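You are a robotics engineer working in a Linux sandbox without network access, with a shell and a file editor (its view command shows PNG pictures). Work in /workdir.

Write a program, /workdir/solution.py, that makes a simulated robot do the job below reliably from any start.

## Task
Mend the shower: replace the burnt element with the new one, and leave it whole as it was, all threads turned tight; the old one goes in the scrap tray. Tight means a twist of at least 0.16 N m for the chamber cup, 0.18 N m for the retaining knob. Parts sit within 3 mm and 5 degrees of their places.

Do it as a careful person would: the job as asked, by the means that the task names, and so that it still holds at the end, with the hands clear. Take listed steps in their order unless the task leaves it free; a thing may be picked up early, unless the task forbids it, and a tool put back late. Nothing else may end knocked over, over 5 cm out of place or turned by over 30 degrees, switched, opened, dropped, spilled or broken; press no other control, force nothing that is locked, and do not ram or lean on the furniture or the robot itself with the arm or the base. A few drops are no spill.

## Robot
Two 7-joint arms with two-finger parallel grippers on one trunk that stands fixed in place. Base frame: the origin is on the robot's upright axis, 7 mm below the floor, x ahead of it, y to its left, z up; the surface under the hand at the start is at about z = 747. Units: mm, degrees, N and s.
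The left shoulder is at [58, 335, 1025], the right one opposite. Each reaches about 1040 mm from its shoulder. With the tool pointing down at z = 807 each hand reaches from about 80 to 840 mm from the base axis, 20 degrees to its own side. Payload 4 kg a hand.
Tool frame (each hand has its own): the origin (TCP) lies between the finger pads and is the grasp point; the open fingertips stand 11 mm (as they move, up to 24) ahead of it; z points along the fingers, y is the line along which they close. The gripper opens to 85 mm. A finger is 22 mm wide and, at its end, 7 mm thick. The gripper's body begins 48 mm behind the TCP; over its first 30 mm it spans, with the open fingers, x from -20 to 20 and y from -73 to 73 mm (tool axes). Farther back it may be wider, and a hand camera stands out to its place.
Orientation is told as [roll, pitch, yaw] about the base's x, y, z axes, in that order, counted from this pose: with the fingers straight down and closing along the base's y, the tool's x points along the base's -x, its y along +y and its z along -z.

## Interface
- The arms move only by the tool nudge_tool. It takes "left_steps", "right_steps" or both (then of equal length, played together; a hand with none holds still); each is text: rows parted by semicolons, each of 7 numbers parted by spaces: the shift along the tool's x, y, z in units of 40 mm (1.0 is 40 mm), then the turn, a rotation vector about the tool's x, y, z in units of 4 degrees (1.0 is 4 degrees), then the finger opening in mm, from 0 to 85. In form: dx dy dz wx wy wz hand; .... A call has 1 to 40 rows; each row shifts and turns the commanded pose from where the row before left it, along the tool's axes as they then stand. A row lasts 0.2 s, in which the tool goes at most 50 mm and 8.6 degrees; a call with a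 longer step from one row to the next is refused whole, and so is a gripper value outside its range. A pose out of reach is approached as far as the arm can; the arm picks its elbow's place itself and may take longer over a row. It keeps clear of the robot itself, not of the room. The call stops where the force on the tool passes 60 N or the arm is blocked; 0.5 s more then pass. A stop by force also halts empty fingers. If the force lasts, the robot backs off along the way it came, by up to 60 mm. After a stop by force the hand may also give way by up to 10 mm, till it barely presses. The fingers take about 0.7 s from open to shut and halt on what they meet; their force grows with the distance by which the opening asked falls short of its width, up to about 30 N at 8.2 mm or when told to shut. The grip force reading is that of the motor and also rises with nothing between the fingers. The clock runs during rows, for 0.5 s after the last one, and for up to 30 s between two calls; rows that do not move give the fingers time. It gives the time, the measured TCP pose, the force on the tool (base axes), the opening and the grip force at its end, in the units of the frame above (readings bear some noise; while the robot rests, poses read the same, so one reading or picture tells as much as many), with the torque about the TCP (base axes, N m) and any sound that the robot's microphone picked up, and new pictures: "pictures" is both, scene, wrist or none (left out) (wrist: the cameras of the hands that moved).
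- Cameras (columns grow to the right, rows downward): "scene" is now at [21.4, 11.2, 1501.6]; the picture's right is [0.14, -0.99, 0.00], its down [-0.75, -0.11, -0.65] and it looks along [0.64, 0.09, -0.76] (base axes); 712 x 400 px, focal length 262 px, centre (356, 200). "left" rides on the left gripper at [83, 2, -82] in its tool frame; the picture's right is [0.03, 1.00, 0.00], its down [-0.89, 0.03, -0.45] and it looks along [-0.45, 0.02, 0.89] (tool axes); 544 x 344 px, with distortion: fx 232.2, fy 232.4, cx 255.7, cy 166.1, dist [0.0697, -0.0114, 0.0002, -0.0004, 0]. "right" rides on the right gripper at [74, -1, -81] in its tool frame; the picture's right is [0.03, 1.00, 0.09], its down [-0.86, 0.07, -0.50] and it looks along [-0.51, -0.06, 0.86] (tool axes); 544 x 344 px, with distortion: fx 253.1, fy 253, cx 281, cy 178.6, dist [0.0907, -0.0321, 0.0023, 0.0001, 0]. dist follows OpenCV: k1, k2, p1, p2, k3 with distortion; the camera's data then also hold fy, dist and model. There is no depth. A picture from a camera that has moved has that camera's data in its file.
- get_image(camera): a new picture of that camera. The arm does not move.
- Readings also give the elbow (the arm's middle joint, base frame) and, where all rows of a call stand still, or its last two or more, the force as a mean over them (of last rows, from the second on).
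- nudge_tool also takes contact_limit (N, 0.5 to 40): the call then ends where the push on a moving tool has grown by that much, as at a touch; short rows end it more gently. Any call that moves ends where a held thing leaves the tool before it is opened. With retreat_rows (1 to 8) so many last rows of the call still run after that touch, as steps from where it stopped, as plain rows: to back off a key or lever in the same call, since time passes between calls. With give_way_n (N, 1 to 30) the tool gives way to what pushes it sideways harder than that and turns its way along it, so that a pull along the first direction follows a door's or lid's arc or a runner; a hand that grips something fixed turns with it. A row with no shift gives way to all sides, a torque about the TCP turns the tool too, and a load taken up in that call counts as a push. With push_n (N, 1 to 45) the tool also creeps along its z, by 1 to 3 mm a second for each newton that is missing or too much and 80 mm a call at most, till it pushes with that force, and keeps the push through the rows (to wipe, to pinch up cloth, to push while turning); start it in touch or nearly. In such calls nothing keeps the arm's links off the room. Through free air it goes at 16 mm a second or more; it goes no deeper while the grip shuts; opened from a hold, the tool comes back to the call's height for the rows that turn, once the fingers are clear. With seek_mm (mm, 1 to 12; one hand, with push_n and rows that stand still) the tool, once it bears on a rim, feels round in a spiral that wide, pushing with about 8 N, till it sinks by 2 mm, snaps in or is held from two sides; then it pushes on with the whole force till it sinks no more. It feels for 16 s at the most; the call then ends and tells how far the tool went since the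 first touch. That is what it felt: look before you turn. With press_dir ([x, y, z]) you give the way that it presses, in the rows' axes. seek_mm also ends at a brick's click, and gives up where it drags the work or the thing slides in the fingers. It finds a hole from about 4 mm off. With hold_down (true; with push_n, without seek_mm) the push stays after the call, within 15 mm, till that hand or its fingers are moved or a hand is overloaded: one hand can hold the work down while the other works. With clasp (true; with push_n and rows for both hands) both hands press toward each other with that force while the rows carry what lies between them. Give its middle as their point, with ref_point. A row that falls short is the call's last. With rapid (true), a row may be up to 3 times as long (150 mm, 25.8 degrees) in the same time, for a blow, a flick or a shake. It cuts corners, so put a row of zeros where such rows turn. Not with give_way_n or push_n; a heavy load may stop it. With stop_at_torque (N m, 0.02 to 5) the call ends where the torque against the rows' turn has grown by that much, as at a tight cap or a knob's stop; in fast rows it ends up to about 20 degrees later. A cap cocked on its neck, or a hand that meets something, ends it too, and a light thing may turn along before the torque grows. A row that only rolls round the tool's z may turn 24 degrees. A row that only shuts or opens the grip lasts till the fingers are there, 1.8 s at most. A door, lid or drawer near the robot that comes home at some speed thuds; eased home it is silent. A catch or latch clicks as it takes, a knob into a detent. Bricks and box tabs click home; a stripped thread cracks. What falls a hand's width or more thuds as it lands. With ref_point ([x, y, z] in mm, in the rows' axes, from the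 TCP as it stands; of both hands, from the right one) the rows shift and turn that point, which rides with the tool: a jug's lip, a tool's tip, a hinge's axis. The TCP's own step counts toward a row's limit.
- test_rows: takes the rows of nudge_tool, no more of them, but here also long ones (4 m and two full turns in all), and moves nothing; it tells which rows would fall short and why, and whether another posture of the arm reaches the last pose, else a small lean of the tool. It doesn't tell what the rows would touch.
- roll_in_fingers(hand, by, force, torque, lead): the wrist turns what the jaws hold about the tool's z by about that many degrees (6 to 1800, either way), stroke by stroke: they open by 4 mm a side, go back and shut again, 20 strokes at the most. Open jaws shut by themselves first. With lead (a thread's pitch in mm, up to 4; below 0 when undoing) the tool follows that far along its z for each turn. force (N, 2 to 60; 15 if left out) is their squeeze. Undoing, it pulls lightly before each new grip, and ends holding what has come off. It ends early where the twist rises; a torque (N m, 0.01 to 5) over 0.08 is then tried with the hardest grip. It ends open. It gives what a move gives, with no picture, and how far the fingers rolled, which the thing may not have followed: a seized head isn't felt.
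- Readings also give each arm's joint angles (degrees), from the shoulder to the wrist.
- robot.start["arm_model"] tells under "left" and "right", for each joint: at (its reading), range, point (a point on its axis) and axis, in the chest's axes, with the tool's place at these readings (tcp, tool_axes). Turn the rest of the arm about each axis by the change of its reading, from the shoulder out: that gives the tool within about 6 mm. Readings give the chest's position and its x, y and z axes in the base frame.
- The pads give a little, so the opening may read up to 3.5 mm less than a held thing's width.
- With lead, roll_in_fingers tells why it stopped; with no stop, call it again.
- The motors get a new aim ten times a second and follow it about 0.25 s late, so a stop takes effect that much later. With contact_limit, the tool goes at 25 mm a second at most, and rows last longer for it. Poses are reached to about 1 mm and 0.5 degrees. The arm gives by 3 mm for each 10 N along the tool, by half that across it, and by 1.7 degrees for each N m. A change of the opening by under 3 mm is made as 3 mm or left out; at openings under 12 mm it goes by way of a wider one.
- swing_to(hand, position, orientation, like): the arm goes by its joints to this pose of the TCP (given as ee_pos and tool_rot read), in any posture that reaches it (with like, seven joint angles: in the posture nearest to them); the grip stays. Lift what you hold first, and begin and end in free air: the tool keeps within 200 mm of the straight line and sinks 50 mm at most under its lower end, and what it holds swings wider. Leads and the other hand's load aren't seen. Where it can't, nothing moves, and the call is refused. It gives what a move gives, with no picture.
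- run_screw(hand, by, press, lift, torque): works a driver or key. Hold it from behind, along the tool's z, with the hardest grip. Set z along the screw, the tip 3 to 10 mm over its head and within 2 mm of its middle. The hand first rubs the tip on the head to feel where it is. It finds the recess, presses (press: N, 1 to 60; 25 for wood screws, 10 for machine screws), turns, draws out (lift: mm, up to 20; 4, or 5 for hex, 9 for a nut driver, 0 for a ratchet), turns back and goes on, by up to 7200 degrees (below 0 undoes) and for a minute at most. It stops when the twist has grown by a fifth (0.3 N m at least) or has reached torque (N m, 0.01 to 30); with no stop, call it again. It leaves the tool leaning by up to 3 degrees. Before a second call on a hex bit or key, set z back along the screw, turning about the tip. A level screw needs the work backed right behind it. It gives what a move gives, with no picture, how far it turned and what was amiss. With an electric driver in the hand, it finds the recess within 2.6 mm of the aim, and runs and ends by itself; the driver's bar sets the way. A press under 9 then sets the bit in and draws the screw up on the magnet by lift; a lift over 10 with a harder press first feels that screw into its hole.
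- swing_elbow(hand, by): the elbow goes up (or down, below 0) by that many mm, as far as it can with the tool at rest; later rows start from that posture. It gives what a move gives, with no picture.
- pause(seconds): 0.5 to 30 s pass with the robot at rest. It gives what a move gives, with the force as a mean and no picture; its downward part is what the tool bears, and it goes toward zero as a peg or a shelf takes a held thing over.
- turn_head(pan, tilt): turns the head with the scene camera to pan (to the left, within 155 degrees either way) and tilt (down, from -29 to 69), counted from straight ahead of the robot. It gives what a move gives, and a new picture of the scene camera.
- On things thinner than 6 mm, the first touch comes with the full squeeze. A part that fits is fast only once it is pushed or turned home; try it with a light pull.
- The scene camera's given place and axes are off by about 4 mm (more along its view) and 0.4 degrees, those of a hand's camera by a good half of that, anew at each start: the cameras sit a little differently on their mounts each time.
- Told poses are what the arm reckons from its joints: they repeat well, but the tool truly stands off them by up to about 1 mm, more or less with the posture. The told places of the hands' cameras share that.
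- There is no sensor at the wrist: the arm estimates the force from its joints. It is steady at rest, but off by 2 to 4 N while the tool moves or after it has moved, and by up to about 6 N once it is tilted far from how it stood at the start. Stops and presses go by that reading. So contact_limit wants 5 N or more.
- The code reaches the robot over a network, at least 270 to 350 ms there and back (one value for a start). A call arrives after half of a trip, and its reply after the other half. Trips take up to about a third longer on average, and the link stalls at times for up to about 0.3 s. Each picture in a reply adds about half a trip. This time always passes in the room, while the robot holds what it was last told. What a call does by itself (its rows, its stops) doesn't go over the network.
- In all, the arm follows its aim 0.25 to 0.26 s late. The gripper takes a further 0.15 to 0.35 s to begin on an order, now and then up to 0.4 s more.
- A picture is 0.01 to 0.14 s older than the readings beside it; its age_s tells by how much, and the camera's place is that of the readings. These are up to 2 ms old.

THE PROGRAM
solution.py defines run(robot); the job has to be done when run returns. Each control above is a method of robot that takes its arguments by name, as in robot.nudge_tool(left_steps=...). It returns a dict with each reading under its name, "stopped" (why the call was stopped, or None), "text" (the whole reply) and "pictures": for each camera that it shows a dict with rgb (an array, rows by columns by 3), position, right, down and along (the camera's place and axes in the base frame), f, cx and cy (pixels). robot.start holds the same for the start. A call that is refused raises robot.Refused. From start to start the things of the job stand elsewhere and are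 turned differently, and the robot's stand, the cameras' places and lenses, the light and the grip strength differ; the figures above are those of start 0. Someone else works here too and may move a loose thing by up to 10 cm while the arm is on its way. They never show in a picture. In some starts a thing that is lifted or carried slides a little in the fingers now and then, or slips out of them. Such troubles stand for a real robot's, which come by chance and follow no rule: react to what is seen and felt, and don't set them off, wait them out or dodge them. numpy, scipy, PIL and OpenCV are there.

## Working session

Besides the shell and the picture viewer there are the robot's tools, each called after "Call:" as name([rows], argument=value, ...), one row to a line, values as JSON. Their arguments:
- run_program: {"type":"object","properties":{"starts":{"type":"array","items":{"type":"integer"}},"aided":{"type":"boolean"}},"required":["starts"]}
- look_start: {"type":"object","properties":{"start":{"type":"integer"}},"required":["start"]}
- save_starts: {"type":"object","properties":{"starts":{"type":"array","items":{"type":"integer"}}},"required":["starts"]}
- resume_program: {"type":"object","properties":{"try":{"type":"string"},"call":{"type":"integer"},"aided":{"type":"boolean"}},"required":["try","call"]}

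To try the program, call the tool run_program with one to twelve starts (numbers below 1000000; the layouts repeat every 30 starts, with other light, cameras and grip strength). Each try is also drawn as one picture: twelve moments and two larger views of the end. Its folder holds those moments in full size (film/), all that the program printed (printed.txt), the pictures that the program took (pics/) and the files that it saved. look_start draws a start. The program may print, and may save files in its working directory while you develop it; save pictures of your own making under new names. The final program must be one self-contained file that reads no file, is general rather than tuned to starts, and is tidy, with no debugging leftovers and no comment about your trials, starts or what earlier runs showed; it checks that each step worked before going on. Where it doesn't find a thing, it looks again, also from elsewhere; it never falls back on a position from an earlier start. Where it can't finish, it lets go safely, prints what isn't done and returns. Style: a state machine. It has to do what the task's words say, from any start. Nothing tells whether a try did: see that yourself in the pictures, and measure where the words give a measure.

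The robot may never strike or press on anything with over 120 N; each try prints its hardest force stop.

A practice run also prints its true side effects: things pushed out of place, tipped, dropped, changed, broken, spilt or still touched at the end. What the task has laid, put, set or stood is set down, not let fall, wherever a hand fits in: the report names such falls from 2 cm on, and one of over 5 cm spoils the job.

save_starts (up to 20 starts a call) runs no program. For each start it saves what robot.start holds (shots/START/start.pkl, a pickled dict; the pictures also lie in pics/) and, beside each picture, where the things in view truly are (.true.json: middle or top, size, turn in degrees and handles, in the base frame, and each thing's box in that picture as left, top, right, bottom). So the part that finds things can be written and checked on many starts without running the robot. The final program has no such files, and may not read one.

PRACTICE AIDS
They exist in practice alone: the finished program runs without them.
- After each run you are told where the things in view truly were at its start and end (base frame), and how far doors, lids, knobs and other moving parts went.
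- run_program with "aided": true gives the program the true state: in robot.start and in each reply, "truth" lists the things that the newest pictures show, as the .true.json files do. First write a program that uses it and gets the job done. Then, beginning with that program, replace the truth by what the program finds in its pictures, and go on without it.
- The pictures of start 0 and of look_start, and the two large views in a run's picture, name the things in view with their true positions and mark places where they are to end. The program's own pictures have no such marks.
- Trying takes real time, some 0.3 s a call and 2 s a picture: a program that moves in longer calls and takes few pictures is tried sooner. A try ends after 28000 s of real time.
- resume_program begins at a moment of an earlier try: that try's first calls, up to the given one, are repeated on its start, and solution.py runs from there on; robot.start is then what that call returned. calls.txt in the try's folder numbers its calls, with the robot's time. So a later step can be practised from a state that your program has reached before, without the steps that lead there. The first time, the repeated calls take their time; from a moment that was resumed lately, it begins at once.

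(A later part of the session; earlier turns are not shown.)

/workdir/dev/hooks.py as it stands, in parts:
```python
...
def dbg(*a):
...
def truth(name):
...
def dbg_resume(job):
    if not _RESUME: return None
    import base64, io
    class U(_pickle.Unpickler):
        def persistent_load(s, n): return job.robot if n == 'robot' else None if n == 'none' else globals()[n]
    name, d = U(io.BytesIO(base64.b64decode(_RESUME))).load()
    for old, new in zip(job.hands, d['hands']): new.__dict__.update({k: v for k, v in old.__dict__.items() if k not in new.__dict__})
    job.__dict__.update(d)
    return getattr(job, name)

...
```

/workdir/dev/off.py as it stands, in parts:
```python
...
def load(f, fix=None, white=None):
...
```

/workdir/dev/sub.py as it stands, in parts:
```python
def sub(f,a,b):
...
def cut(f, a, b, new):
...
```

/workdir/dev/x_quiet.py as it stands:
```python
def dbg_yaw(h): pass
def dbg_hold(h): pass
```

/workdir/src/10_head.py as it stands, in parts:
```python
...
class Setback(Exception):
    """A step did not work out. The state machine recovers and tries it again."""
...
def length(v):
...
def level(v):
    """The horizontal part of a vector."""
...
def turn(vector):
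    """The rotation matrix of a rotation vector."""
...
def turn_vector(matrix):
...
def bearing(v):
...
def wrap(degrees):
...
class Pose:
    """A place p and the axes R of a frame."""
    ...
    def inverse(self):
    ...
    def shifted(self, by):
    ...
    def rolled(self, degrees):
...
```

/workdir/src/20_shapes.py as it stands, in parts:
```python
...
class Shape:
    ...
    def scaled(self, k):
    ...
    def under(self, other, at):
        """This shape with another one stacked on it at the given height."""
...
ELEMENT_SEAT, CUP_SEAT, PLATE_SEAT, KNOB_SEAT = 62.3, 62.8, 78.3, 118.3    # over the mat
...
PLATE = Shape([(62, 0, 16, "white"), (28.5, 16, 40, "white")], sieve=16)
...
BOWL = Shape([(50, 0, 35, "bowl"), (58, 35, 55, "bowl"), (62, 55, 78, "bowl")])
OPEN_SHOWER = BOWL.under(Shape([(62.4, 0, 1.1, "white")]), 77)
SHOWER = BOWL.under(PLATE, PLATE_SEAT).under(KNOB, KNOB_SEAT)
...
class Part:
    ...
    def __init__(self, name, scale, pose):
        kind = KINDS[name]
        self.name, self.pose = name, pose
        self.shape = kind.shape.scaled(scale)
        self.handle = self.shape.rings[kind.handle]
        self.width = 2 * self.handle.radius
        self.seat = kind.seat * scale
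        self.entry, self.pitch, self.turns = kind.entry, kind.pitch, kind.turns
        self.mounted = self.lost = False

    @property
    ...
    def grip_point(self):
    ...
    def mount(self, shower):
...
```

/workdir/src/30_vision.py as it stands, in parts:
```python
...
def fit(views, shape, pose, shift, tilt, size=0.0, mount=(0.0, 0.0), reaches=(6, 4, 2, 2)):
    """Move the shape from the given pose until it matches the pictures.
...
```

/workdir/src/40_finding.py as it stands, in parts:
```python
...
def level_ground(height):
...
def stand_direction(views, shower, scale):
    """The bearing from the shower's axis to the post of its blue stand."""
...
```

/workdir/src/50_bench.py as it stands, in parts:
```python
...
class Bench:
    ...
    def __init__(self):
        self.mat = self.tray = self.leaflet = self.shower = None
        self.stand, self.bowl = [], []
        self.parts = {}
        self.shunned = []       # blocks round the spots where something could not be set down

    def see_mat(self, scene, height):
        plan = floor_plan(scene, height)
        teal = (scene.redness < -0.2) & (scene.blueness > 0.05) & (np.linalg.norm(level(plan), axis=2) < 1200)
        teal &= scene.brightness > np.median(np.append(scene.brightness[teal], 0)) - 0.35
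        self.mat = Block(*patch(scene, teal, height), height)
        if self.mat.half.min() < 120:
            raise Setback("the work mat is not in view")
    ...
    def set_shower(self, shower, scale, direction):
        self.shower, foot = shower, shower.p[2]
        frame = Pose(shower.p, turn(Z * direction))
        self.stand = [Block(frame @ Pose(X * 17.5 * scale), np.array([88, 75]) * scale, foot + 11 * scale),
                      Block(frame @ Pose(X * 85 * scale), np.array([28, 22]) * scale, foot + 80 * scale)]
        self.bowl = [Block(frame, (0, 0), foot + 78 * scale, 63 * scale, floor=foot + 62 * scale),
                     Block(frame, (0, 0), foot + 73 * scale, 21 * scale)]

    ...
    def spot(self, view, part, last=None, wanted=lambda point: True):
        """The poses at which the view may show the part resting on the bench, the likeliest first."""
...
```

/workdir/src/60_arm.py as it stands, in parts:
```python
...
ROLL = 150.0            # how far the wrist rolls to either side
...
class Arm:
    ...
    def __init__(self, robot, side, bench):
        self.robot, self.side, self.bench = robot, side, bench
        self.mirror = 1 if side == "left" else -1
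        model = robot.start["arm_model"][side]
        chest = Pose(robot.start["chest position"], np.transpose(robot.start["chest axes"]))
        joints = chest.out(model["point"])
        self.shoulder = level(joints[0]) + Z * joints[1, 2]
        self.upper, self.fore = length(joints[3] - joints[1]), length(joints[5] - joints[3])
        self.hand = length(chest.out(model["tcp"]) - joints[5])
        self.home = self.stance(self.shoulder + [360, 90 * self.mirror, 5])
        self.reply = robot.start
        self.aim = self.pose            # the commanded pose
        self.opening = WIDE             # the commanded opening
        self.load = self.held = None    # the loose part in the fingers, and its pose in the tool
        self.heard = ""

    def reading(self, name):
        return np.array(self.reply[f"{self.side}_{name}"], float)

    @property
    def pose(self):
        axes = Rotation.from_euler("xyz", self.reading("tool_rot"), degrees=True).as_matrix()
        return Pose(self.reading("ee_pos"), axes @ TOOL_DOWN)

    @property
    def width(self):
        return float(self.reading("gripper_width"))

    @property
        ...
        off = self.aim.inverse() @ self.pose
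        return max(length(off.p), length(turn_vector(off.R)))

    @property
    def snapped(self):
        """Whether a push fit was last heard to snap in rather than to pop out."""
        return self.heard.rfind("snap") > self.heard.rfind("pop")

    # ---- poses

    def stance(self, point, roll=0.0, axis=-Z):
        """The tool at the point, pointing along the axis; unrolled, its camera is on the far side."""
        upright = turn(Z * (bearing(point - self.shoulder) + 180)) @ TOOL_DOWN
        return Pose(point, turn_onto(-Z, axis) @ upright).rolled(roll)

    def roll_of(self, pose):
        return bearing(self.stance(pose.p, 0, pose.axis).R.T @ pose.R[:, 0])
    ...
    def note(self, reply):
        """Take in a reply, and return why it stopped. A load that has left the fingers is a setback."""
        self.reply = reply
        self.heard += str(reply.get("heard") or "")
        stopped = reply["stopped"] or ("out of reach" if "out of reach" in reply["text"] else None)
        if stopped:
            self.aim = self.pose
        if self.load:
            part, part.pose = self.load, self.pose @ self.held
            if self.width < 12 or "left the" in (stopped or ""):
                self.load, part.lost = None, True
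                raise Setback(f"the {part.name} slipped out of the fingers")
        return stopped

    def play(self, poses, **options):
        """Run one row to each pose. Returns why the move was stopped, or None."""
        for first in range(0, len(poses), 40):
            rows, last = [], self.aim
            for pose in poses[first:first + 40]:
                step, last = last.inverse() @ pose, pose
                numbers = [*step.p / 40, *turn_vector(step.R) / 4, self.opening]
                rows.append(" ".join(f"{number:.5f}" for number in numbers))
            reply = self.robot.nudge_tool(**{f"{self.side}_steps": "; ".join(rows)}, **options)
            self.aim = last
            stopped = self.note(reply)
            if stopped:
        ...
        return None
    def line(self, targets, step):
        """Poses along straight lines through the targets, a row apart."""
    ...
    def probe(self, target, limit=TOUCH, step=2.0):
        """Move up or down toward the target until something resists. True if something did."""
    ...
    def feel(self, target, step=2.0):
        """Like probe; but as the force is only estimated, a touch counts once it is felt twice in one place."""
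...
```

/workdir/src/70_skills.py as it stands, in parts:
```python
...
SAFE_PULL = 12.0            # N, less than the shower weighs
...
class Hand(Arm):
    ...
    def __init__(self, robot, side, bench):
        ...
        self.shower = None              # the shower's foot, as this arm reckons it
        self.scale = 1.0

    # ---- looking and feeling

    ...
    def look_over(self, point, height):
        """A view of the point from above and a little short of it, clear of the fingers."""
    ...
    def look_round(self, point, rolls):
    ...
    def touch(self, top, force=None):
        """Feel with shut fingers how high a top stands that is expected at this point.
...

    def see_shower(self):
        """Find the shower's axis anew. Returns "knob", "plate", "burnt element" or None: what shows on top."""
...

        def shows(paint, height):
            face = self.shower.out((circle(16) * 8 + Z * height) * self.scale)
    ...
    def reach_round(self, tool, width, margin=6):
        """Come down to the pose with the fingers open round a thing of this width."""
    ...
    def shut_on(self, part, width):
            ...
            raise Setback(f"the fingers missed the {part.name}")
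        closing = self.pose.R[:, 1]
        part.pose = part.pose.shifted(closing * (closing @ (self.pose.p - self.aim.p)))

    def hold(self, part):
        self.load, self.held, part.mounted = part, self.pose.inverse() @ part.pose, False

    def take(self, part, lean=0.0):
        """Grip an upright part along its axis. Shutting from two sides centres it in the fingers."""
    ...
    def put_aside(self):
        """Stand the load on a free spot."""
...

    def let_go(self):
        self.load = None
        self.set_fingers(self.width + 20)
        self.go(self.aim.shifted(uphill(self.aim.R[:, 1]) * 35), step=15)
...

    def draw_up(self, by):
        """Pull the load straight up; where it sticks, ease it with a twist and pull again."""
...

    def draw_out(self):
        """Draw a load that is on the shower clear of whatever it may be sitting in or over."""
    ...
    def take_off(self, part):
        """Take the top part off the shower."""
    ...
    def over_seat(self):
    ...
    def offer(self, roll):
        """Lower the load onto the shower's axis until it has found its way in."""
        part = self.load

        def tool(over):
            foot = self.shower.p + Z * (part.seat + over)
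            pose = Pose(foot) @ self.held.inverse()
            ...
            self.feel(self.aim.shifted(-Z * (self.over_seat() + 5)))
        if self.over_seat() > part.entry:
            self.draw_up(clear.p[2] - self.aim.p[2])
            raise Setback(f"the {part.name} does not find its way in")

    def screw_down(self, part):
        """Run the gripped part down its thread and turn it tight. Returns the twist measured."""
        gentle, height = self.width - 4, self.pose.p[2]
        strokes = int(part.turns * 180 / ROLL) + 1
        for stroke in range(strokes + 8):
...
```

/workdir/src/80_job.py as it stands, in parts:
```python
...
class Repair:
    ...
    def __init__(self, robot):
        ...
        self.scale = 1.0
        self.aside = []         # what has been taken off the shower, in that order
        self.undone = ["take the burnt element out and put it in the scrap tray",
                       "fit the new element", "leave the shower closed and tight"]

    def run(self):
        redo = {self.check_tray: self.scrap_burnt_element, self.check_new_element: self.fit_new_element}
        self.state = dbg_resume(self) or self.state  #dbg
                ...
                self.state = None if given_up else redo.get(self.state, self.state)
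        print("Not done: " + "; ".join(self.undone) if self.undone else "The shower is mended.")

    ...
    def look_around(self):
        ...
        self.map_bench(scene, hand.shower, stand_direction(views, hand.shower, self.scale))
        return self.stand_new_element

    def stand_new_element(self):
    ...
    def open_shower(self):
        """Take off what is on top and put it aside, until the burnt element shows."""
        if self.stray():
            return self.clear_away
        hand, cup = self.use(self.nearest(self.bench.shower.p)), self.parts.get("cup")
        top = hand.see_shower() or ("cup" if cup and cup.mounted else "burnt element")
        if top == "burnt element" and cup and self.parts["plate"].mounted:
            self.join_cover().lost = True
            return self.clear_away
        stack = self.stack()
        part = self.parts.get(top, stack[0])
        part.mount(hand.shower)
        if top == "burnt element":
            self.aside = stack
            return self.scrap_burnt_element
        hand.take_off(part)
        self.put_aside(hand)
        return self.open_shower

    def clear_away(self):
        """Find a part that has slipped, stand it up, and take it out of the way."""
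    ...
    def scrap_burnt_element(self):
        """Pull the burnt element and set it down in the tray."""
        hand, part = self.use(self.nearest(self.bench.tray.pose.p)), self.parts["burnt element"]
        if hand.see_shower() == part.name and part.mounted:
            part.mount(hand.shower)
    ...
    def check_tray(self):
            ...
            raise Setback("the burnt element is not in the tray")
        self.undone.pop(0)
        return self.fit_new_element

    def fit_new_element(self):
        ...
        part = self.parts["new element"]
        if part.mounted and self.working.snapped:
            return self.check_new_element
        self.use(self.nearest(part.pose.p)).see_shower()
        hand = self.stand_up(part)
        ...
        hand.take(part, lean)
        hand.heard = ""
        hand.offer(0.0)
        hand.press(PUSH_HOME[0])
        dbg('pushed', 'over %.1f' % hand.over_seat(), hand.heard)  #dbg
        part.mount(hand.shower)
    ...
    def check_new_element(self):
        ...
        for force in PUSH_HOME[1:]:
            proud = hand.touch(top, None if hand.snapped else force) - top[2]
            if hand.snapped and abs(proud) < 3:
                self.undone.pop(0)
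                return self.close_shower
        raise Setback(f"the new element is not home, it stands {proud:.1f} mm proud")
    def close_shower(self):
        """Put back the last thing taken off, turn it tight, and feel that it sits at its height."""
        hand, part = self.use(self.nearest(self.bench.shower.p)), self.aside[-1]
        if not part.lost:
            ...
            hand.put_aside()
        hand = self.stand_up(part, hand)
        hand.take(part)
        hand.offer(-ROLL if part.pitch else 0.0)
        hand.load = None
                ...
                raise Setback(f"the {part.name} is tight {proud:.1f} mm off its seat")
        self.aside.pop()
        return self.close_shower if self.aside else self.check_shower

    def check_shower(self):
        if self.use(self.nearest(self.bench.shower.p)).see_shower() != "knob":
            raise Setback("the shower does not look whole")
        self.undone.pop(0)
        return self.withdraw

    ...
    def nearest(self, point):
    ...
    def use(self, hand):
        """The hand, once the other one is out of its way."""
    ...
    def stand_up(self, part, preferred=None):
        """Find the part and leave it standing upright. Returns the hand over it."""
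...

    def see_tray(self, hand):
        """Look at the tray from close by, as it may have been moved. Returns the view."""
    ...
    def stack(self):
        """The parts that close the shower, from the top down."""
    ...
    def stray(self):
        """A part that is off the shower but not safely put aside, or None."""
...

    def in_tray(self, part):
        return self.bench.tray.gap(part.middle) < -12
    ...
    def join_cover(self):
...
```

```bash
cd /workdir && grep -l "left the tool" runs/0[23]*/log.txt | while read f; do echo "== $f"; grep -A2 "left the tool" $f | grep -v track | cut -c1-110 | head -4; done 2>/dev/null | head -80; cat dev/sub.py
```

```text
== runs/021_start3/log.txt
[99 245]   . nudge r 16 {'contact_limit': 12.0} p [639.7, -7.5, 948.7] r [0.0, -0.2, -0.7] F [-0.9, -0.4, -4.2
[99 245] PRINT open_shower: the knob slipped out of the fingers
[100 246]   . nudge r 1  p [639.6, -7.5, 948.7] r [0.0, -0.2, -0.7] F [-0.8, -0.4, -4.3] Tz -0.09 w 19.9 0.1 j
== runs/022_start105/log.txt
[137 308]   . nudge l 7  p [580.8, 191.3, 803.1] r [0.0, 0.1, -51.2] F [1.2, 0.5, -0.2] Tz 0.1 w 29.5 1.2 j [4
[137 308] PRINT scrap_burnt_element: the burnt element slipped out of the fingers
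[138 310]   . nudge l 1  p [580.9, 191.4, 803.1] r [0.0, 0.1, -51.2] F [1.7, 0.5, -0.4] Tz 0.11 w 49.6 0.1 j [
== runs/022_start107/log.txt
[137 297]   . nudge l 9  p [617.2, 226.6, 832.2] r [2.0, -0.6, -56.3] F [2.3, -0.9, 1.8] Tz -0.09 w 14.3 2.1 j
[137 297] PRINT scrap_burnt_element: the burnt element slipped out of the fingers
[138 298]   . nudge l 1  p [617.1, 226.7, 832.1] r [2.1, -0.5, -56.3] F [1.4, -1.3, 1.2] Tz -0.05 w 34.7 0.1 j
== runs/023_start129/log.txt
[310 716]   . nudge r 16  p [394.9, 93.8, 905.5] r [0.0, 0.0, -83.3] F [2.8, 0.0, -1.1] Tz -0.08 w 0.0 11.0 j 
[310 716] PRINT close_shower: the plate slipped out of the fingers
[311 718]   . nudge r 1  p [394.6, 93.4, 906.0] r [-0.1, -0.1, -83.3] F [2.2, 0.4, -1.5] Tz -0.07 w 20.0 0.0 j
== runs/025_start129/log.txt
[61 904]   . nudge r 16  p [595.7, -226.3, 800.5] r [-1.9, 40.7, 172.6] F [0.2, 1.2, 0.2] Tz 0.03 w 0.0 28.5 j
[61 904] PRINT freeing the right hand: the knob slipped out of the fingers
[62 906]   . nudge r 1  p [595.8, -226.4, 800.5] r [-1.8, 40.7, 172.7] F [0.3, 1.6, 0.2] Tz 0.01 w 20.0 0.2 j 
== runs/030_start129/log.txt
[35 1336]   . nudge r 21 {'contact_limit': 6.0} p [595.5, -301.0, 789.5] r [-0.2, -45.3, 90.8] F [2.6, -0.3, -
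[35 1336] PRINT close_shower: the knob slipped out of the fingers
[36 1338]   . nudge r 1  p [595.5, -301.0, 789.3] r [-0.2, -45.2, 90.8] F [1.7, -0.4, -2.1] Tz 0.37 w 20.0 0.1
--
== runs/031_start131/log.txt
[125 329]   . nudge r 15 {'contact_limit': 12.0} p [656.7, -21.2, 928.3] r [-0.1, -0.1, -2.3] F [-0.6, -2.6, -
[125 329] PRINT open_shower: the knob slipped out of the fingers
[126 330]   . nudge r 1  p [656.9, -21.2, 928.5] r [-0.1, -0.1, -2.3] F [-0.7, -2.6, -1.5] Tz -0.13 w 20.0 0.1
== runs/031_start136/log.txt
[430 1084]   . nudge r 30  p [613.7, -228.2, 931.8] r [0.0, 0.0, -139.6] F [-0.1, -0.5, 0.4] Tz 0.05 w 0.0 18.
[430 1084] PRINT close_shower: the knob slipped out of the fingers
[431 1085]   . nudge r 1  p [613.7, -228.2, 932.1] r [0.0, 0.0, -139.6] F [-0.1, 0.1, 0.0] Tz 0.03 w 19.9 0.0 
--
== runs/031_start138/log.txt
[388 986]   . nudge r 30  p [618.2, -194.9, 947.5] r [0.1, -0.2, -108.5] F [0.4, -1.4, 1.4] Tz -0.08 w 0.0 24.
[388 986] PRINT close_shower: the knob slipped out of the fingers
[389 988]   . nudge r 1  p [618.2, -194.8, 947.3] r [0.1, -0.1, -108.5] F [0.0, -1.3, 1.0] Tz -0.08 w 20.1 0.0
== runs/032_start141/log.txt
[252 677]   . nudge l 21  p [583.3, 108.6, 898.7] r [4.9, 14.1, 56.2] F [0.2, 1.2, 0.7] Tz -0.08 w 0.0 28.8 j 
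[252 677] PRINT scrap_burnt_element: the burnt element slipped out of the fingers
[253 678]   . nudge l 1  p [583.3, 108.8, 898.8] r [4.9, 14.1, 56.3] F [0.2, 1.1, 0.9] Tz -0.09 w 19.9 0.1 j [
== runs/032_start144/log.txt
[134 334]   . nudge l 16 {'contact_limit': 12.0} p [651.2, 44.6, 933.1] r [0.0, 0.0, 154.4] F [0.9, -1.6, -1.0
[134 334] PRINT clear_away: the knob slipped out of the fingers
[135 335]   . nudge l 1  p [651.2, 44.5, 933.2] r [0.0, -0.1, 154.4] F [1.8, -1.0, -1.6] Tz 0.01 w 28.9 0.1 j 
== runs/036_start180/log.txt
[281 714]   . nudge l 17  p [421.5, -81.1, 916.0] r [0.1, 0.1, 131.4] F [-1.2, 1.0, -1.2] Tz 0.17 w 4.4 0.6 j 
[281 714] PRINT close_shower: the plate slipped out of the fingers
[282 716]   . nudge l 1  p [421.3, -81.1, 915.9] r [0.1, 0.2, 131.3] F [-0.1, 0.4, -2.0] Tz 0.18 w 24.9 0.0 j 
== runs/037_start198/log.txt
[256 694]   . nudge r 21  p [619.0, -24.1, 871.8] r [-0.1, 1.0, -126.2] F [8.2, 4.9, -0.9] Tz -0.23 w 0.0 26.4
[257 696]   . nudge r 8 {'contact_limit': 6.0} p [617.3, -22.5, 875.5] r [-0.2, 0.9, -125.9] F [0.9, 1.9, 1.5]
[257 696] unscrew h 2.9 rise 3.7
[258 697]   . nudge r 1  p [617.2, -22.4, 871.6] r [-0.2, 0.7, -126.1] F [2.2, 0.7, 1.4] Tz -0.1 w 0.0 25.7 j 
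def sub(f,a,b):
    s=open(f).read(); assert s.count(a)==1,(f,a,s.count(a)); open(f,'w').write(s.replace(a,b))
def cut(f, a, b, new):
    s=open(f).read(); i=s.index(a); j=s.index(b, i); open(f,'w').write(s[:i]+new+s[j:])
A='src/60_arm.py'; S='src/70_skills.py'; J='src/80_job.py'; B='src/50_bench.py'; P='src/20_shapes.py'; V='src/30_vision.py'; F='src/40_finding.py'; H='dev/hooks.py'
```

```bash
cd /workdir && cp -r src /tmp/src_bak_037 && for f in runs/03[1-7]*/log.txt; do awk -v f=$f '/STATE close_shower/{c=1} c&&/pop/{print f, substr($0,1,40), substr($0,length($0)-60)}' $f; done | head; grep -h -o "heard.*" runs/03[1-7]*/log.txt | sort | uniq -c | sort -rn | head -20
python3 - <<'EOF'
exec(open('dev/sub.py').read())
# --- arm
sub(A, '''        self.load = self.held = None    # the loose part in the fingers, and its pose in the tool
        self.heard = ""
''', '''        self.gripped = None             # the part that the fingers are round
        self.load = self.held = None    # that part while it is carried, and its pose in the tool
''')
cut(A, '''    @property
    def snapped(self):''', '''    # ---- poses''', '')
cut(A, '''        """Take in a reply''', '''    def play(''', '''        """Take in a reply, and return why it stopped. A part that has left the fingers is a setback."""
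        self.reply = reply
        self.bench.sounds += str(reply.get("heard") or "")
        stopped = reply["stopped"] or ("out of reach" if "out of reach" in reply["text"] else None)
        if stopped:
            self.aim = self.pose
        if self.load:
            self.load.pose = self.pose @ self.held
        if self.gripped and (self.width < 10 or "left the" in (stopped or "")):
            part, self.gripped, self.load = self.gripped, None, None
            part.lost, part.mounted = True, False
            raise Setback(f"the {part.name} slipped out of the fingers")
        return stopped

''')
# --- bench
sub(B, '''        self.shunned = []       # blocks round the spots where something could not be set down
''', '''        self.shunned = []       # blocks round the spots where something could not be set down
        self.sounds = ""

    @property
    def snapped(self):
        """Whether an element was last heard to snap in rather than to pop out."""
        return self.sounds.rfind("snap") > self.sounds.rfind("pop")
''')
# --- parts
sub(P, '''        self.mounted = self.lost = False
''', '''        self.mounted = self.lost = self.refitted = False
''')
# --- skills
cut(S, '''    def see_shower(self):''', '''        def shows(paint''', '''    def shower_guesses(self):
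        """Where the shower may be: where it was, or else where a look from higher up shows its rim."""
        last = self.shower
        yield last
        view = self.look_over(last.out(Z * PLATE_SEAT), 180)
        yield from spot(view, OPEN_SHOWER.scaled(self.scale), level_ground(last.p[2]), last,
                        lambda place: length(level(place - last.p)) < 140)

    def see_shower(self):
        """Find the shower's axis anew. Returns "knob", "plate", "burnt element" or None: what shows on top."""
        for guess in self.shower_guesses():
            foot = self.shower.shifted(level(guess.p - self.shower.p))
            side = 1 if self.roll_of(self.aim) > 0 else -1
            views = self.look_round(foot.out(Z * (SHOWER.height * self.scale + 50)), (80 * side, -80 * side))
            settings = dict(tilt=0, size=0.005, reaches=(14, 8, 4, 2, 2))
            found = fit(views, BOWL.under(PLATE, PLATE_SEAT).scaled(self.scale), foot, 4, **settings)
            covered = found.holes > 25
            if not covered:
                found = fit(views, OPEN_SHOWER.scaled(self.scale), foot, (4, 4, 0.5), **settings)
            dbg('see_shower', found.pose.p - self.shower.p, 'sup %.2f holes %d' % (found.support, found.holes), truth('clamped shower body'))  #dbg
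            if found.support > 0.5:
                break
        else:
            raise Setback("the shower is not where it was")
        self.shower = self.shower.shifted(level(found.pose.p - self.shower.p))

''')
sub(S, '''        closing = self.pose.R[:, 1]
        part.pose''', '''        self.gripped, closing = part, self.pose.R[:, 1]
        part.pose''')
sub(S, '''        self.load, self.held, part.mounted = part, self.pose.inverse() @ part.pose, False
''', '''        self.gripped = self.load = part
        self.held, part.mounted = self.pose.inverse() @ part.pose, False
''')
sub(S, '''    def let_go(self):
        self.load = None
''', '''    def let_go(self):
        self.gripped = self.load = None
''')
cut(S, '''    def draw_up(self, by):''', '''    def draw_out(self):''', '''    def pull(self, by):
        """Pull the load straight up; where it sticks, ease it with a twist and pull again. True if it came."""
        start = self.aim
        for twist in (0, 15, -15, 0):
            if not self.probe(start.shifted(Z * by).rolled(twist), SAFE_PULL, 3.0):
                return True
        self.feel(start.shifted(-Z))
        return False

    def draw_up(self, by):
        if not self.pull(by):
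            part, self.load = self.load, None
            part.mounted = True
            raise Setback(f"the {part.name} does not come off the shower with a light pull")

''')
sub(S, '''        """Lower the load onto the shower's axis until it has found its way in."""
''', '''        """Lower the load onto the shower's axis until it has found its way in.

        One that seems too high but holds against a pull is in, and has slid in the fingers.
        """
''')
sub(S, '''        if self.over_seat() > part.entry:
            self.draw_up(clear.p[2] - self.aim.p[2])
            raise''', '''        if self.over_seat() > part.entry and self.pull(clear.p[2] - self.aim.p[2]):
            raise''')
sub(S, '''        gentle, height = self.width - 4, self.pose.p[2]
''', '''        gentle, height = self.width - 4, min(self.pose.p[2], part.grip_point[2] + part.entry)
''')
# --- job
sub(J, '''        self.aside = []         # what has been taken off the shower, in that order
        self.undone = ["take the burnt element out and put it in the scrap tray",
                       "fit the new element", "leave the shower closed and tight"]
''', '''        self.undone = {"scrap": "take the burnt element out and put it in the scrap tray",
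                       "fit": "fit the new element", "close": "leave the shower closed and tight"}
''')
sub(J, '''"; ".join(self.undone) if''', '''"; ".join(self.undone.values()) if''')
cut(J, '''        hand, cup = self.use(self.nearest(self.bench.shower.p))''', '''    def clear_away(self):''', '''        hand, cup = self.nearest(self.bench.shower.p), self.parts.get("cup")
        top = self.see_shower(hand) or ("cup" if cup and cup.mounted else "burnt element")
        if top == "burnt element" and cup and self.parts["plate"].mounted:
            self.join_cover().lost = True
            return self.clear_away
        part = self.parts.get(top, self.stack()[0])
        part.mount(hand.shower)
        if top == "burnt element":
            return self.scrap_burnt_element
        hand.take_off(part)
        self.put_aside(hand)
        return self.open_shower

''')
sub(J, '''                self.put_aside(hand)
        return self.open_shower
''', '''                self.put_aside(hand)
        return self.open_shower if "fit" in self.undone else self.close_shower
''')
sub(J, '''        hand, part = self.use(self.nearest(self.bench.tray.pose.p)), self.parts["burnt element"]
        if hand.see_shower() == part.name''', '''        hand, part = self.nearest(self.bench.tray.pose.p), self.parts["burnt element"]
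        if self.see_shower(hand) == part.name''')
sub(J, '''        self.undone.pop(0)
        return self.fit_new_element''', '''        del self.undone["scrap"]
        return self.fit_new_element''')
sub(J, '''self.working.snapped:
            return self.check_new_element
        self.use(self.nearest(part.pose.p)).see_shower()''', '''self.bench.snapped:
            return self.check_new_element
        self.see_shower(self.nearest(part.pose.p))''')
sub(J, '''        hand.heard = ""
''', '''        self.bench.sounds = ""
''')
sub(J, '''hand.over_seat(), hand.heard)''', '''hand.over_seat(), self.bench.sounds)''')
sub(J, '''            proud = hand.touch(top, None if hand.snapped else force) - top[2]
            if hand.snapped and abs(proud) < 3:
                self.undone.pop(0)
''', '''            proud = hand.touch(top, None if self.bench.snapped else force) - top[2]
            if self.bench.snapped and abs(proud) < 3:
                self.undone.pop("fit", None)
''')
cut(J, '''        hand, part = self.use(self.nearest(self.bench.shower.p)), self.aside[-1]''', '''        hand = self.stand_up(part, hand)
        hand.take(part)
        hand.offer(-ROLL''', '''        if self.stray():
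            return self.clear_away
        missing = [part for part in self.stack() if not part.refitted]
        if not missing:
            return self.check_shower
        hand, part = self.nearest(self.bench.shower.p), missing[-1]
        self.see_shower(hand)
        if part.mounted:
            hand.take_off(part)
            self.put_aside(hand)
            return self.close_shower
        if missing == self.stack() and not self.bench.snapped:
            return self.fit_new_element
''')
sub(J, '''        self.aside.pop()
        return self.close_shower if self.aside else self.check_shower
''', '''        part.refitted = True
        return self.close_shower
''')
sub(J, '''        if self.use(self.nearest(self.bench.shower.p)).see_shower() != "knob":
            raise Setback("the shower does not look whole")
        self.undone.pop(0)
''', '''        if self.see_shower(self.nearest(self.bench.shower.p)) != "knob":
            raise Setback("the shower does not look whole")
        del self.undone["close"]
''')
sub(J, '''    def see_tray(self, hand):''', '''    def see_shower(self, hand):
        """What the hand sees on top of the shower. If that has been moved, the map follows it."""
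        before = hand.shower.p
        top = self.use(hand).see_shower()
        shift = hand.shower.p - before
        if length(shift) > 3:
            for other in self.hands:
                if other is not hand:
                    other.shower = other.shower.shifted(shift)
            for part in self.parts.values():
                if part.mounted:
                    part.mount(hand.shower)
            view = hand.look_over(hand.shower.out(Z * PLATE_SEAT), 180)
            self.bench.set_shower(hand.shower, self.scale, stand_direction([view], hand.shower, self.scale))
            dbg('moved', shift, bearing(self.bench.stand[0].pose.R[:, 0]), truth('clamped shower body'))  #dbg
        return top

    def see_tray(self, hand):''')
sub(H, '''    job.__dict__.update(d)
''', '''    if 'aside' in d:
        aside = d.pop('aside'); d['undone'] = dict(list(job.undone.items())[-len(d['undone']):])
        d['bench'].sounds = 'snap' if 'fit' not in d['undone'] else ''
        for n, p in d['parts'].items(): p.refitted = bool(aside) and p not in aside
    job.__dict__.update(d)
''')
EOF
grep -n "heard\|\.aside\|snapped" src/*; python3 dev/build.py dev/x_quiet.py runs/037_start198/state_269.pkl
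```

```text
runs/037_start198/log.txt [340 901]   . nudge r 22  p [618.4, -36.  -0.03 w 46.5 35.9 j [31, 50, 9, 50, -7, 81, 154]  heard: pop
     44 heard: pop
     40 heard: snap
     15 heard: thud
src/50_bench.py:47:    def snapped(self):
src/50_bench.py:48:        """Whether an element was last heard to snap in rather than to pop out."""
src/60_arm.py:121:        self.bench.sounds += str(reply.get("heard") or "")
src/80_job.py:141:        if part.mounted and self.bench.snapped:
src/80_job.py:160:        """It has to have snapped in, and to stand at its height."""
src/80_job.py:164:            proud = hand.touch(top, None if self.bench.snapped else force) - top[2]
src/80_job.py:165:            if self.bench.snapped and abs(proud) < 3:
src/80_job.py:183:        if missing == self.stack() and not self.bench.snapped:
1905 lines
```

Call:
resume_program(try="037_start198", call=269, aided=true)

```text
start 198: the program ran to its end; ended at 1355 s after 253 calls; force stops 0; side effects: shower body was pushed out of place; picture: runs/039_start198/film.png
truly, at the start (base frame, mm): spray plate middle [618.0, -36.0, 855.0], turned -82.0 degrees; new element middle [470.0, -203.0, 762.0], turned 179.0 degrees; retaining knob middle [618.0, -36.0, 888.0], turned -82.0 degrees; scrap tray top [737.0, 215.0, 765.0], turned 103.0 degrees
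truly, at the end (base frame, mm): spray plate middle [596.0, 11.0, 855.0], turned -41.0 degrees; retaining knob middle [596.0, 12.0, 888.0], turned 95.0 degrees; burnt element middle [737.0, 214.0, 787.0], turned 98.0 degrees; scrap tray top [737.0, 215.0, 765.0], turned 103.0 degrees
clear_away: the cup does not come off the shower with a light pull
The cup took a twist of 0.57 N m.
The knob took a twist of 0.51 N m.
The shower is mended.
t=1355 calls=253
```

```bash
cd /workdir && dev/l 039_start198 | grep -v -e twist -e shows -e "screw " | head -70; ls runs/039_start198 | grep state
```

```text
[0 0] STATE close_shower
[0 0] STATE clear_away
[17 770] measure cup [596.53  12.06 863.22] [0. 0. 1.] sup 0.73 holes 0 [0.54, 0.44] T:[596.0, 12.0, 864.0] yaw -158.0 tilt 0 z [826.0, 902.0] size 48.0
[21 783] shut cup w-width 0.2 off [ 1.18  0.04 11.58]
[25 789] shut cup w-width 0.2 off [-1.01 -0.75 11.78]
[30 797] PRINT clear_away: the cup does not come off the shower with a light pull
[34 808] STATE clear_away
[34 808] STATE close_shower
[38 818] see_shower [-4.7   1.54 -0.54] sup 0.11 holes 0 T:[616.0, 15.0, 798.0] yaw -82.0 tilt 0 z [761.0, 836.0] size 144.0
[44 831] see_shower [-22.49  48.     0.39] sup 1.00 holes 0 T:[616.0, 15.0, 798.0] yaw -82.0 tilt 0 z [761.0, 836.0] size 144.0
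[46 836] moved [-22.49  48.     0.  ] 8.0 T:[616.0, 15.0, 798.0] yaw -82.0 tilt 0 z [761.0, 836.0] size 144.0
[50 849] shut cup w-width -0.1 off [-0.42  0.04 11.69]
[57 871] set_down cup dz -4.1
[59 874] STATE close_shower
[59 874] STATE clear_away
[66 894] measure knob [517.78 103.25 772.87] [0. 0. 1.] sup 0.84 holes 0 [0.72, 0.61] T:[518.0, 104.0, 774.0] yaw -126.0 tilt 0 z [761.0, 788.0] size 31.0
[66 894] bore -0.020902276
[72 911] shut knob w-width -0.5 off [-0.11 -0.01 12.83]
[76 916] shut knob w-width -0.5 off [-0.21 -0.03 12.83]
[77 916] came along 0.0 [ 5.66 -1.65 -2.52]
[81 926] set_down knob dz 0.4
[83 929] STATE close_shower
[88 938] see_shower [-0.14  0.24  0.65] sup 1.00 holes 0 T:[616.0, 15.0, 798.0] yaw -82.0 tilt 0 z [761.0, 836.0] size 144.0
[94 952] measure cup [ 595.   -170.06  798.96] [0. 0. 1.] sup 0.85 holes 0 [0.7, 0.68] T:[595.0, -169.0, 799.0] yaw 126.0 tilt 0 z [761.0, 837.0] size 48.0
[98 963] shut cup w-width -0.1 off [-0.22  0.7  11.84]
[102 970] shut cup w-width -0.1 off [-0.33 -0.23 12.04]
[106 987] offer cup over 12.5 foot off [ 0.16 -0.48  0.  ]
[107 990] offer sought cup over 6.8 foot off [0.29 0.33 0.  ]
[141 1060] released 0.57
[149 1075] touch height-top 0.76
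[149 1075] STATE close_shower
[155 1093] see_shower [0.13 0.09 0.61] sup 1.00 holes 0 T:[616.0, 15.0, 798.0] yaw -82.0 tilt 0 z [761.0, 836.0] size 144.0
[159 1102] measure plate [378.11 103.13 766.88] [0. 0. 1.] sup 0.83 holes 41 [0.79, 0.75] T:[378.0, 103.0, 769.0] yaw -46.0 tilt 0 z [749.0, 788.0] size 119.0
[163 1113] shut plate w-width -0.9 off [-0.   -0.03 19.12]
[167 1120] shut plate w-width -0.9 off [-0.38  0.31 18.92]
[171 1136] offer plate over -2.1 foot off [0.51 0.07 0.  ]
[173 1139] STATE close_shower
[178 1148] see_shower [ 0.43 -0.35  0.47] sup 1.00 holes 50 T:[616.0, 15.0, 798.0] yaw -82.0 tilt 0 z [761.0, 836.0] size 144.0
[182 1159] measure knob [595.05 191.37 772.71] [0. 0. 1.] sup 0.77 holes 0 [0.68, 0.63] T:[595.0, 191.0, 774.0] yaw -111.0 tilt 0 z [761.0, 788.0] size 31.0
[182 1159] bore -0.027400881
[186 1169] shut knob w-width -0.5 off [ 0.08 -0.11 13.09]
[190 1176] shut knob w-width -0.5 off [-0.08  0.09 12.99]
[194 1189] offer knob over 20.2 foot off [ 0.37 -0.33  0.  ]
[195 1195] offer sought knob over 4.9 foot off [-0.47  1.34  0.  ]
[238 1324] released 0.51
[246 1339] touch height-top -1.09
[246 1339] STATE close_shower
[246 1339] STATE check_shower
[250 1346] see_shower [ 0.25 -0.17 -0.35] sup 1.00 holes 56 T:[616.0, 15.0, 798.0] yaw -82.0 tilt 0 z [761.0, 836.0] size 144.0
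[250 1346] STATE withdraw
[253 1355] PRINT The shower is mended.
[253 1355] END
state_0.pkl
state_149.pkl
state_173.pkl
state_246.pkl
state_250.pkl
state_34.pkl
state_59.pkl
state_83.pkl
```

View /workdir/runs/039_start198/film.png

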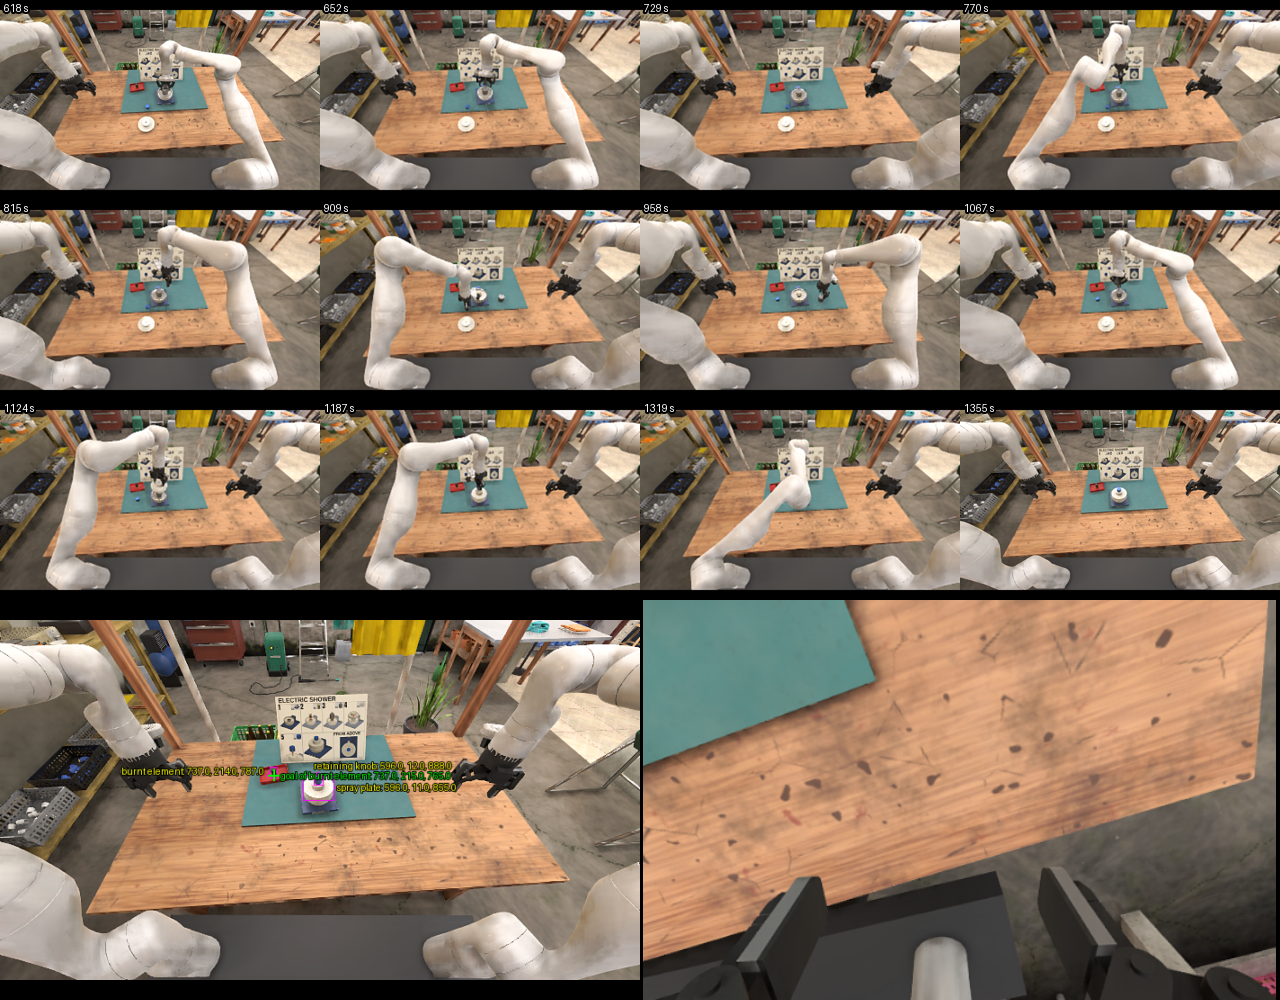

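```bash
cd /workdir && python3 - <<'EOF'
exec(open('dev/sub.py').read())
sub(B, '''        frame = Pose(shower.p, turn(Z * direction))
''', '''        self.frame = frame = Pose(shower.p, turn(Z * direction))
''')
sub(B, '''        self.stand, self.bowl = [], []
''', '''        self.frame = None       # at the shower's foot, with x toward the post of its stand
        self.stand, self.bowl = [], []
''')
s = open(S).read().rstrip('\n') + '''

    def carry_shower(self, knob, frame):
        """Lift the closed shower a little by its knob, and set it down with its stand at this frame."""
        across = bearing(self.stance(knob.grip_point).R[:, 1]) - bearing(self.bench.frame.R[:, 0])
        tool = self.stance(knob.grip_point, wrap(2 * across) / 2)      # so the pads bear the post's weight
        goal = frame @ self.bench.frame.inverse() @ tool
        self.reach_round(tool, knob.width)
        self.shut_on(knob, knob.width)
        self.play(self.line([tool.shifted(Z * 15), goal.shifted(Z * 15), goal], 3.0))
        self.let_go()
'''
open(S, 'w').write(s)
sub(J, '''        self.scale = 1.0
''', '''        self.scale = 1.0
        self.first_frame = None     # where the shower's stand was found
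''')
sub(J, '''self.check_new_element: self.fit_new_element}''', '''self.check_new_element: self.fit_new_element,
                self.put_back_shower: self.check_shower}''')
sub(J, '''        return self.stand_new_element
''', '''        self.first_frame = self.bench.frame
        return self.stand_new_element
''')
sub(J, '''        del self.undone["close"]
        return self.withdraw
''', '''        self.undone.pop("close", None)
        return self.put_back_shower

    def put_back_shower(self):
        """If the shower has been shoved along the mat, carry it back."""
        if self.shower_astray():
            self.undone["back"] = "put the shower back in its place"
            self.working.carry_shower(self.stack()[0], self.first_frame)
            if self.see_shower(self.working) != "knob" or self.shower_astray():
                raise Setback("the shower is not back in its place")
        self.undone.pop("back", None)
        return self.withdraw
''')
sub(J, '''    def in_tray(self, part):''', '''    def shower_astray(self):
        moved = self.first_frame.inverse() @ self.bench.frame
        return length(moved.p) > 25 or length(turn_vector(moved.R)) > 20

    def in_tray(self, part):''')
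open('dev/x_back.py', 'w').write('''
_old_resume = dbg_resume
def dbg_resume(job):
    st = _old_resume(job)
    job.bench.frame = Pose(job.bench.shower.p, job.bench.stand[0].pose.R)
    job.first_frame = Pose(job.bench.frame.p + [22.5, -48, 0], turn(Z * 15) @ job.bench.frame.R)
    return st
''')
EOF
python3 dev/build.py dev/x_quiet.py dev/x_back.py runs/039_start198/state_246.pkl; tail -12 runs/039_start198/calls.txt | cut -c1-100
```

```text
1940 lines
511 1330.0 s nudge_tool
512 1333.8 s nudge_tool
513 1335.6 s nudge_tool
514 1336.7 s nudge_tool
515 1338.8 s nudge_tool
516 1342.1 s nudge_tool
517 1342.4 s get_image
518 1345.7 s nudge_tool
519 1346.0 s get_image
520 1353.0 s nudge_tool
521 1354.1 s nudge_tool
522 1355.2 s nudge_tool
```

Call:
resume_program(try="039_start198", call=515, aided=true)

```text
start 198: the program ran to its end; ended at 1536 s after 66 calls; force stops 0; side effects: shower body was pushed out of place; picture: runs/040_start198/film.png
truly, at the start (base frame, mm): spray plate middle [618.0, -36.0, 855.0], turned -82.0 degrees; new element middle [470.0, -203.0, 762.0], turned 179.0 degrees; retaining knob middle [618.0, -36.0, 888.0], turned -82.0 degrees; scrap tray top [737.0, 215.0, 765.0], turned 103.0 degrees
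truly, at the end (base frame, mm): spray plate middle [596.0, 11.0, 856.0], turned -41.0 degrees; chamber cup middle [596.0, 12.0, 859.0], turned -67.0 degrees; retaining knob middle [596.0, 191.0, 774.0], turned -110.0 degrees; burnt element middle [737.0, 214.0, 787.0], turned 98.0 degrees; scrap tray top [738.0, 215.0, 765.0], turned 103.0 degrees
check_shower: the shower does not look whole
check_shower: the shower does not look whole
check_shower: the shower does not look whole
check_shower: the shower does not look whole
check_shower: the shower does not look whole
check_shower: the shower does not look whole
check_shower: the shower does not look whole
check_shower: the shower does not look whole
Not done: leave the shower closed and tight
t=1535 calls=66
```

```bash
cd /workdir && dev/l 040_start198 0 40 | grep -v -e track -e shows | cut -c1-200
```

```text
[0 0] STATE check_shower
[1 1365]   . nudge l 12  p [601.2, 12.0, 946.5] r [0.1, 0.0, -161.3] F [0.0, 0.5, -1.1] Tz 0.07 w 84.8 0.0 j [51, 57, 61, 51, -47, 92, -27] 
[2 1366]   . nudge l 1  p [601.2, 12.2, 946.3] r [0.1, 0.0, -161.2] F [-0.2, 0.4, -0.9] Tz 0.07 w 84.8 0.0 j [51, 57, 61, 51, -47, 92, -27] 
[3 1368]   . nudge l 5  p [596.3, 11.7, 951.0] r [0.2, 0.0, -130.8] F [1.7, -0.6, -1.4] Tz -0.03 w 84.8 0.1 j [52, 57, 64, 52, -49, 93, -56] 
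[4 1368]   . get_image {'camera': 'left'}
[5 1371]   . nudge l 8  p [597.0, 11.9, 951.0] r [-0.2, -0.1, 69.2] F [-0.2, 0.9, 1.1] Tz 0.13 w 84.8 0.0 j [14, 55, -48, 49, 38, 87, 62] 
[6 1371]   . get_image {'camera': 'left'}
[6 1371] see_shower [-0.46 -0.23 -0.08] sup 1.00 holes 54 T:[616.0, 15.0, 798.0] yaw -82.0 tilt 0 z [761.0, 836.0] size 144.0
[6 1371] PRINT check_shower: the shower does not look whole
[7 1373]   . nudge l 1  p [596.8, 11.6, 951.1] r [-0.2, -0.1, 69.3] F [0.0, 0.9, 0.8] Tz 0.13 w 84.8 0.0 j [14, 55, -48, 49, 38, 87, 62] 
[8 1374]   . nudge l 3  p [596.2, 11.7, 986.4] r [-0.3, -0.1, 69.3] F [0.7, 0.9, -2.4] Tz 0.06 w 84.8 0.0 j [16, 54, -48, 44, 37, 92, 64] 
[9 1381]   . nudge l 30  p [420.0, 420.6, 1030.0] r [0.1, 0.1, -166.2] F [-1.3, -1.4, -0.2] Tz 0.08 w 84.8 0.1 j [-35, 12, -25, 98, 5, 72, -5] 
[10 1384]   . swing l 1  p [419.4, 419.6, 1029.6] r [0.1, 0.1, -165.9] F [-0.2, -1.9, 0.3] Tz 0.01 w 84.8 0.1 j [-16, 10, -2, 99, 0, 71, 0] 
[10 1384] STATE check_shower
[11 1391]   . nudge l 30  p [595.7, 11.5, 950.9] r [-0.1, -0.2, 69.1] F [-1.1, -0.2, -0.3] Tz 0.09 w 84.8 0.1 j [20, 51, -29, 50, 22, 84, 69] 
[12 1391]   . get_image {'camera': 'left'}
[13 1394]   . nudge l 8  p [596.5, 11.4, 951.7] r [0.1, 0.0, -130.7] F [0.1, -0.9, 0.2] Tz 0.09 w 84.8 0.1 j [50, 54, 55, 52, -42, 90, -59] 
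[14 1394]   . get_image {'camera': 'left'}
[14 1394] see_shower [ 0.11  0.01 -0.15] sup 1.00 holes 58 T:[616.0, 15.0, 798.0] yaw -82.0 tilt 0 z [761.0, 836.0] size 144.0
[14 1394] PRINT check_shower: the shower does not look whole
[15 1396]   . nudge l 1  p [596.5, 11.5, 950.8] r [0.1, 0.0, -130.8] F [-0.4, -1.6, 1.0] Tz 0.1 w 84.8 0.0 j [50, 54, 55, 52, -42, 90, -59] 
[16 1398]   . nudge l 3  p [595.8, 11.6, 987.1] r [0.1, 0.0, -130.8] F [-0.1, -0.9, -3.1] Tz 0.15 w 84.8 0.1 j [49, 53, 55, 47, -41, 94, -61] 
[17 1402]   . nudge l 16  p [419.6, 420.3, 1029.8] r [0.1, 0.1, -165.8] F [1.0, -1.7, -0.2] Tz 0.11 w 84.8 0.0 j [34, 14, 61, 100, -13, 73, 16] 
[18 1406]   . swing l 1  p [420.1, 420.5, 1029.9] r [-0.2, -0.1, -165.9] F [-0.3, 0.2, -3.3] Tz 0.07 w 84.8 0.1 j [-13, 10, 2, 98, 0, 72, 0] 
[18 1406] STATE check_shower
[19 1412]   . nudge l 30  p [595.9, 11.3, 951.3] r [0.1, -0.1, 69.2] F [-0.5, 0.6, 1.0] Tz 0.07 w 84.8 0.1 j [20, 51, -28, 49, 21, 84, 69] 
[20 1412]   . get_image {'camera': 'left'}
[21 1416]   . nudge l 8  p [596.0, 11.5, 951.4] r [0.1, 0.0, -130.4] F [-1.2, 0.2, 0.5] Tz 0.06 w 84.8 0.1 j [50, 54, 54, 52, -41, 89, -60] 
[22 1416]   . get_image {'camera': 'left'}
[22 1416] see_shower [-0.15 -0.02  0.52] sup 1.00 holes 58 T:[616.0, 15.0, 798.0] yaw -82.0 tilt 0 z [761.0, 836.0] size 144.0
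[22 1416] PRINT check_shower: the shower does not look whole
[23 1418]   . nudge l 1  p [596.0, 11.6, 951.6] r [0.1, 0.0, -130.6] F [-0.9, 0.3, 0.4] Tz 0.06 w 84.8 0.0 j [50, 54, 54, 52, -41, 89, -60] 
[24 1419]   . nudge l 3  p [596.1, 11.3, 987.1] r [0.1, 0.0, -130.7] F [1.2, 0.5, -3.2] Tz 0.05 w 84.8 0.1 j [49, 53, 55, 47, -41, 95, -61] 
[25 1423]   . nudge l 16  p [419.7, 420.8, 1029.5] r [0.3, 0.1, -166.0] F [0.3, -1.4, 0.8] Tz 0.15 w 84.8 0.1 j [34, 14, 61, 100, -13, 73, 16] 
[26 1427]   . swing l 1  p [420.0, 420.0, 1029.4] r [0.0, -0.2, -166.1] F [0.7, -0.4, -2.1] Tz 0.12 w 84.8 0.0 j [-14, 10, 0, 98, 0, 72, 0] 
[26 1427] STATE check_shower
[27 1434]   . nudge l 30  p [595.8, 11.8, 950.7] r [-0.2, -0.2, 69.2] F [-1.2, 1.4, -0.4] Tz 0.14 w 84.8 0.0 j [21, 50, -27, 50, 21, 83, 70] 
[28 1434]   . get_image {'camera': 'left'}
[29 1438]   . nudge l 8  p [596.1, 11.5, 951.2] r [0.2, 0.1, -130.7] F [-0.3, -0.6, -0.3] Tz 0.09 w 84.8 0.0 j [50, 54, 54, 52, -41, 89, -60] 
[30 1438]   . get_image {'camera': 'left'}
[30 1438] see_shower [ 0.07 -0.03  0.35] sup 1.00 holes 57 T:[616.0, 15.0, 798.0] yaw -82.0 tilt 0 z [761.0, 836.0] size 144.0
[30 1438] PRINT check_shower: the shower does not look whole
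[31 1440]   . nudge l 1  p [596.0, 11.5, 951.2] r [0.2, 0.1, -130.7] F [-0.4, -0.6, 0.0] Tz 0.08 w 84.8 0.1 j [50, 54, 54, 52, -41, 89, -60] 
[32 1441]   . nudge l 3  p [595.6, 11.1, 986.8] r [0.2, 0.1, -130.7] F [0.2, -0.3, -1.8] Tz 0.04 w 84.8 0.1 j [49, 53, 55, 47, -41, 94, -61] 
[33 1445]   . nudge l 16  p [419.5, 420.6, 1030.0] r [0.0, 0.0, -166.0] F [0.4, -1.4, 0.2] Tz 0.11 w 84.8 0.1 j [34, 14, 61, 100, -13, 73, 16] 
[34 1449]   . swing l 1  p [420.1, 420.1, 1030.2] r [0.2, 0.0, -166.0] F [-0.7, 0.3, -1.1] Tz 0.1 w 84.8 0.1 j [-14, 10, 0, 98, 0, 72, 1] 
[34 1449] STATE check_shower
[35 1456]   . nudge l 30  p [595.6, 10.8, 950.6] r [0.3, 0.0, 69.3] F [-0.3, 1.0, 0.4] Tz 0.23 w 84.8 0.0 j [21, 51, -27, 49, 21, 84, 70] 
[36 1456]   . get_image {'camera': 'left'}
[37 1460]   . nudge l 8  p [596.4, 11.0, 950.8] r [0.0, 0.2, -130.4] F [0.2, 1.7, 0.7] Tz 0.14 w 84.8 0.0 j [50, 54, 55, 52, -42, 90, -60] 
[38 1460]   . get_image {'camera': 'left'}
[38 1460] see_shower [ 0.03 -0.04 -0.07] sup 1.00 holes 58 T:[616.0, 15.0, 798.0] yaw -82.0 tilt 0 z [761.0, 836.0] size 144.0
[38 1460] PRINT check_shower: the shower does not look whole
[39 1461]   . nudge l 1  p [596.5, 11.0, 951.0] r [0.0, 0.2, -130.6] F [0.4, 1.6, 0.7] Tz 0.14 w 84.8 0.1 j [50, 54, 55, 52, -42, 90, -59] 
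[40 1462]   . nudge l 3  p [595.9, 11.5, 986.5] r [0.0, 0.2, -130.6] F [-1.1, 0.1, -1.9] Tz -0.01 w 84.8 0.0 j [49, 53, 55, 47, -41, 95, -61] 
```

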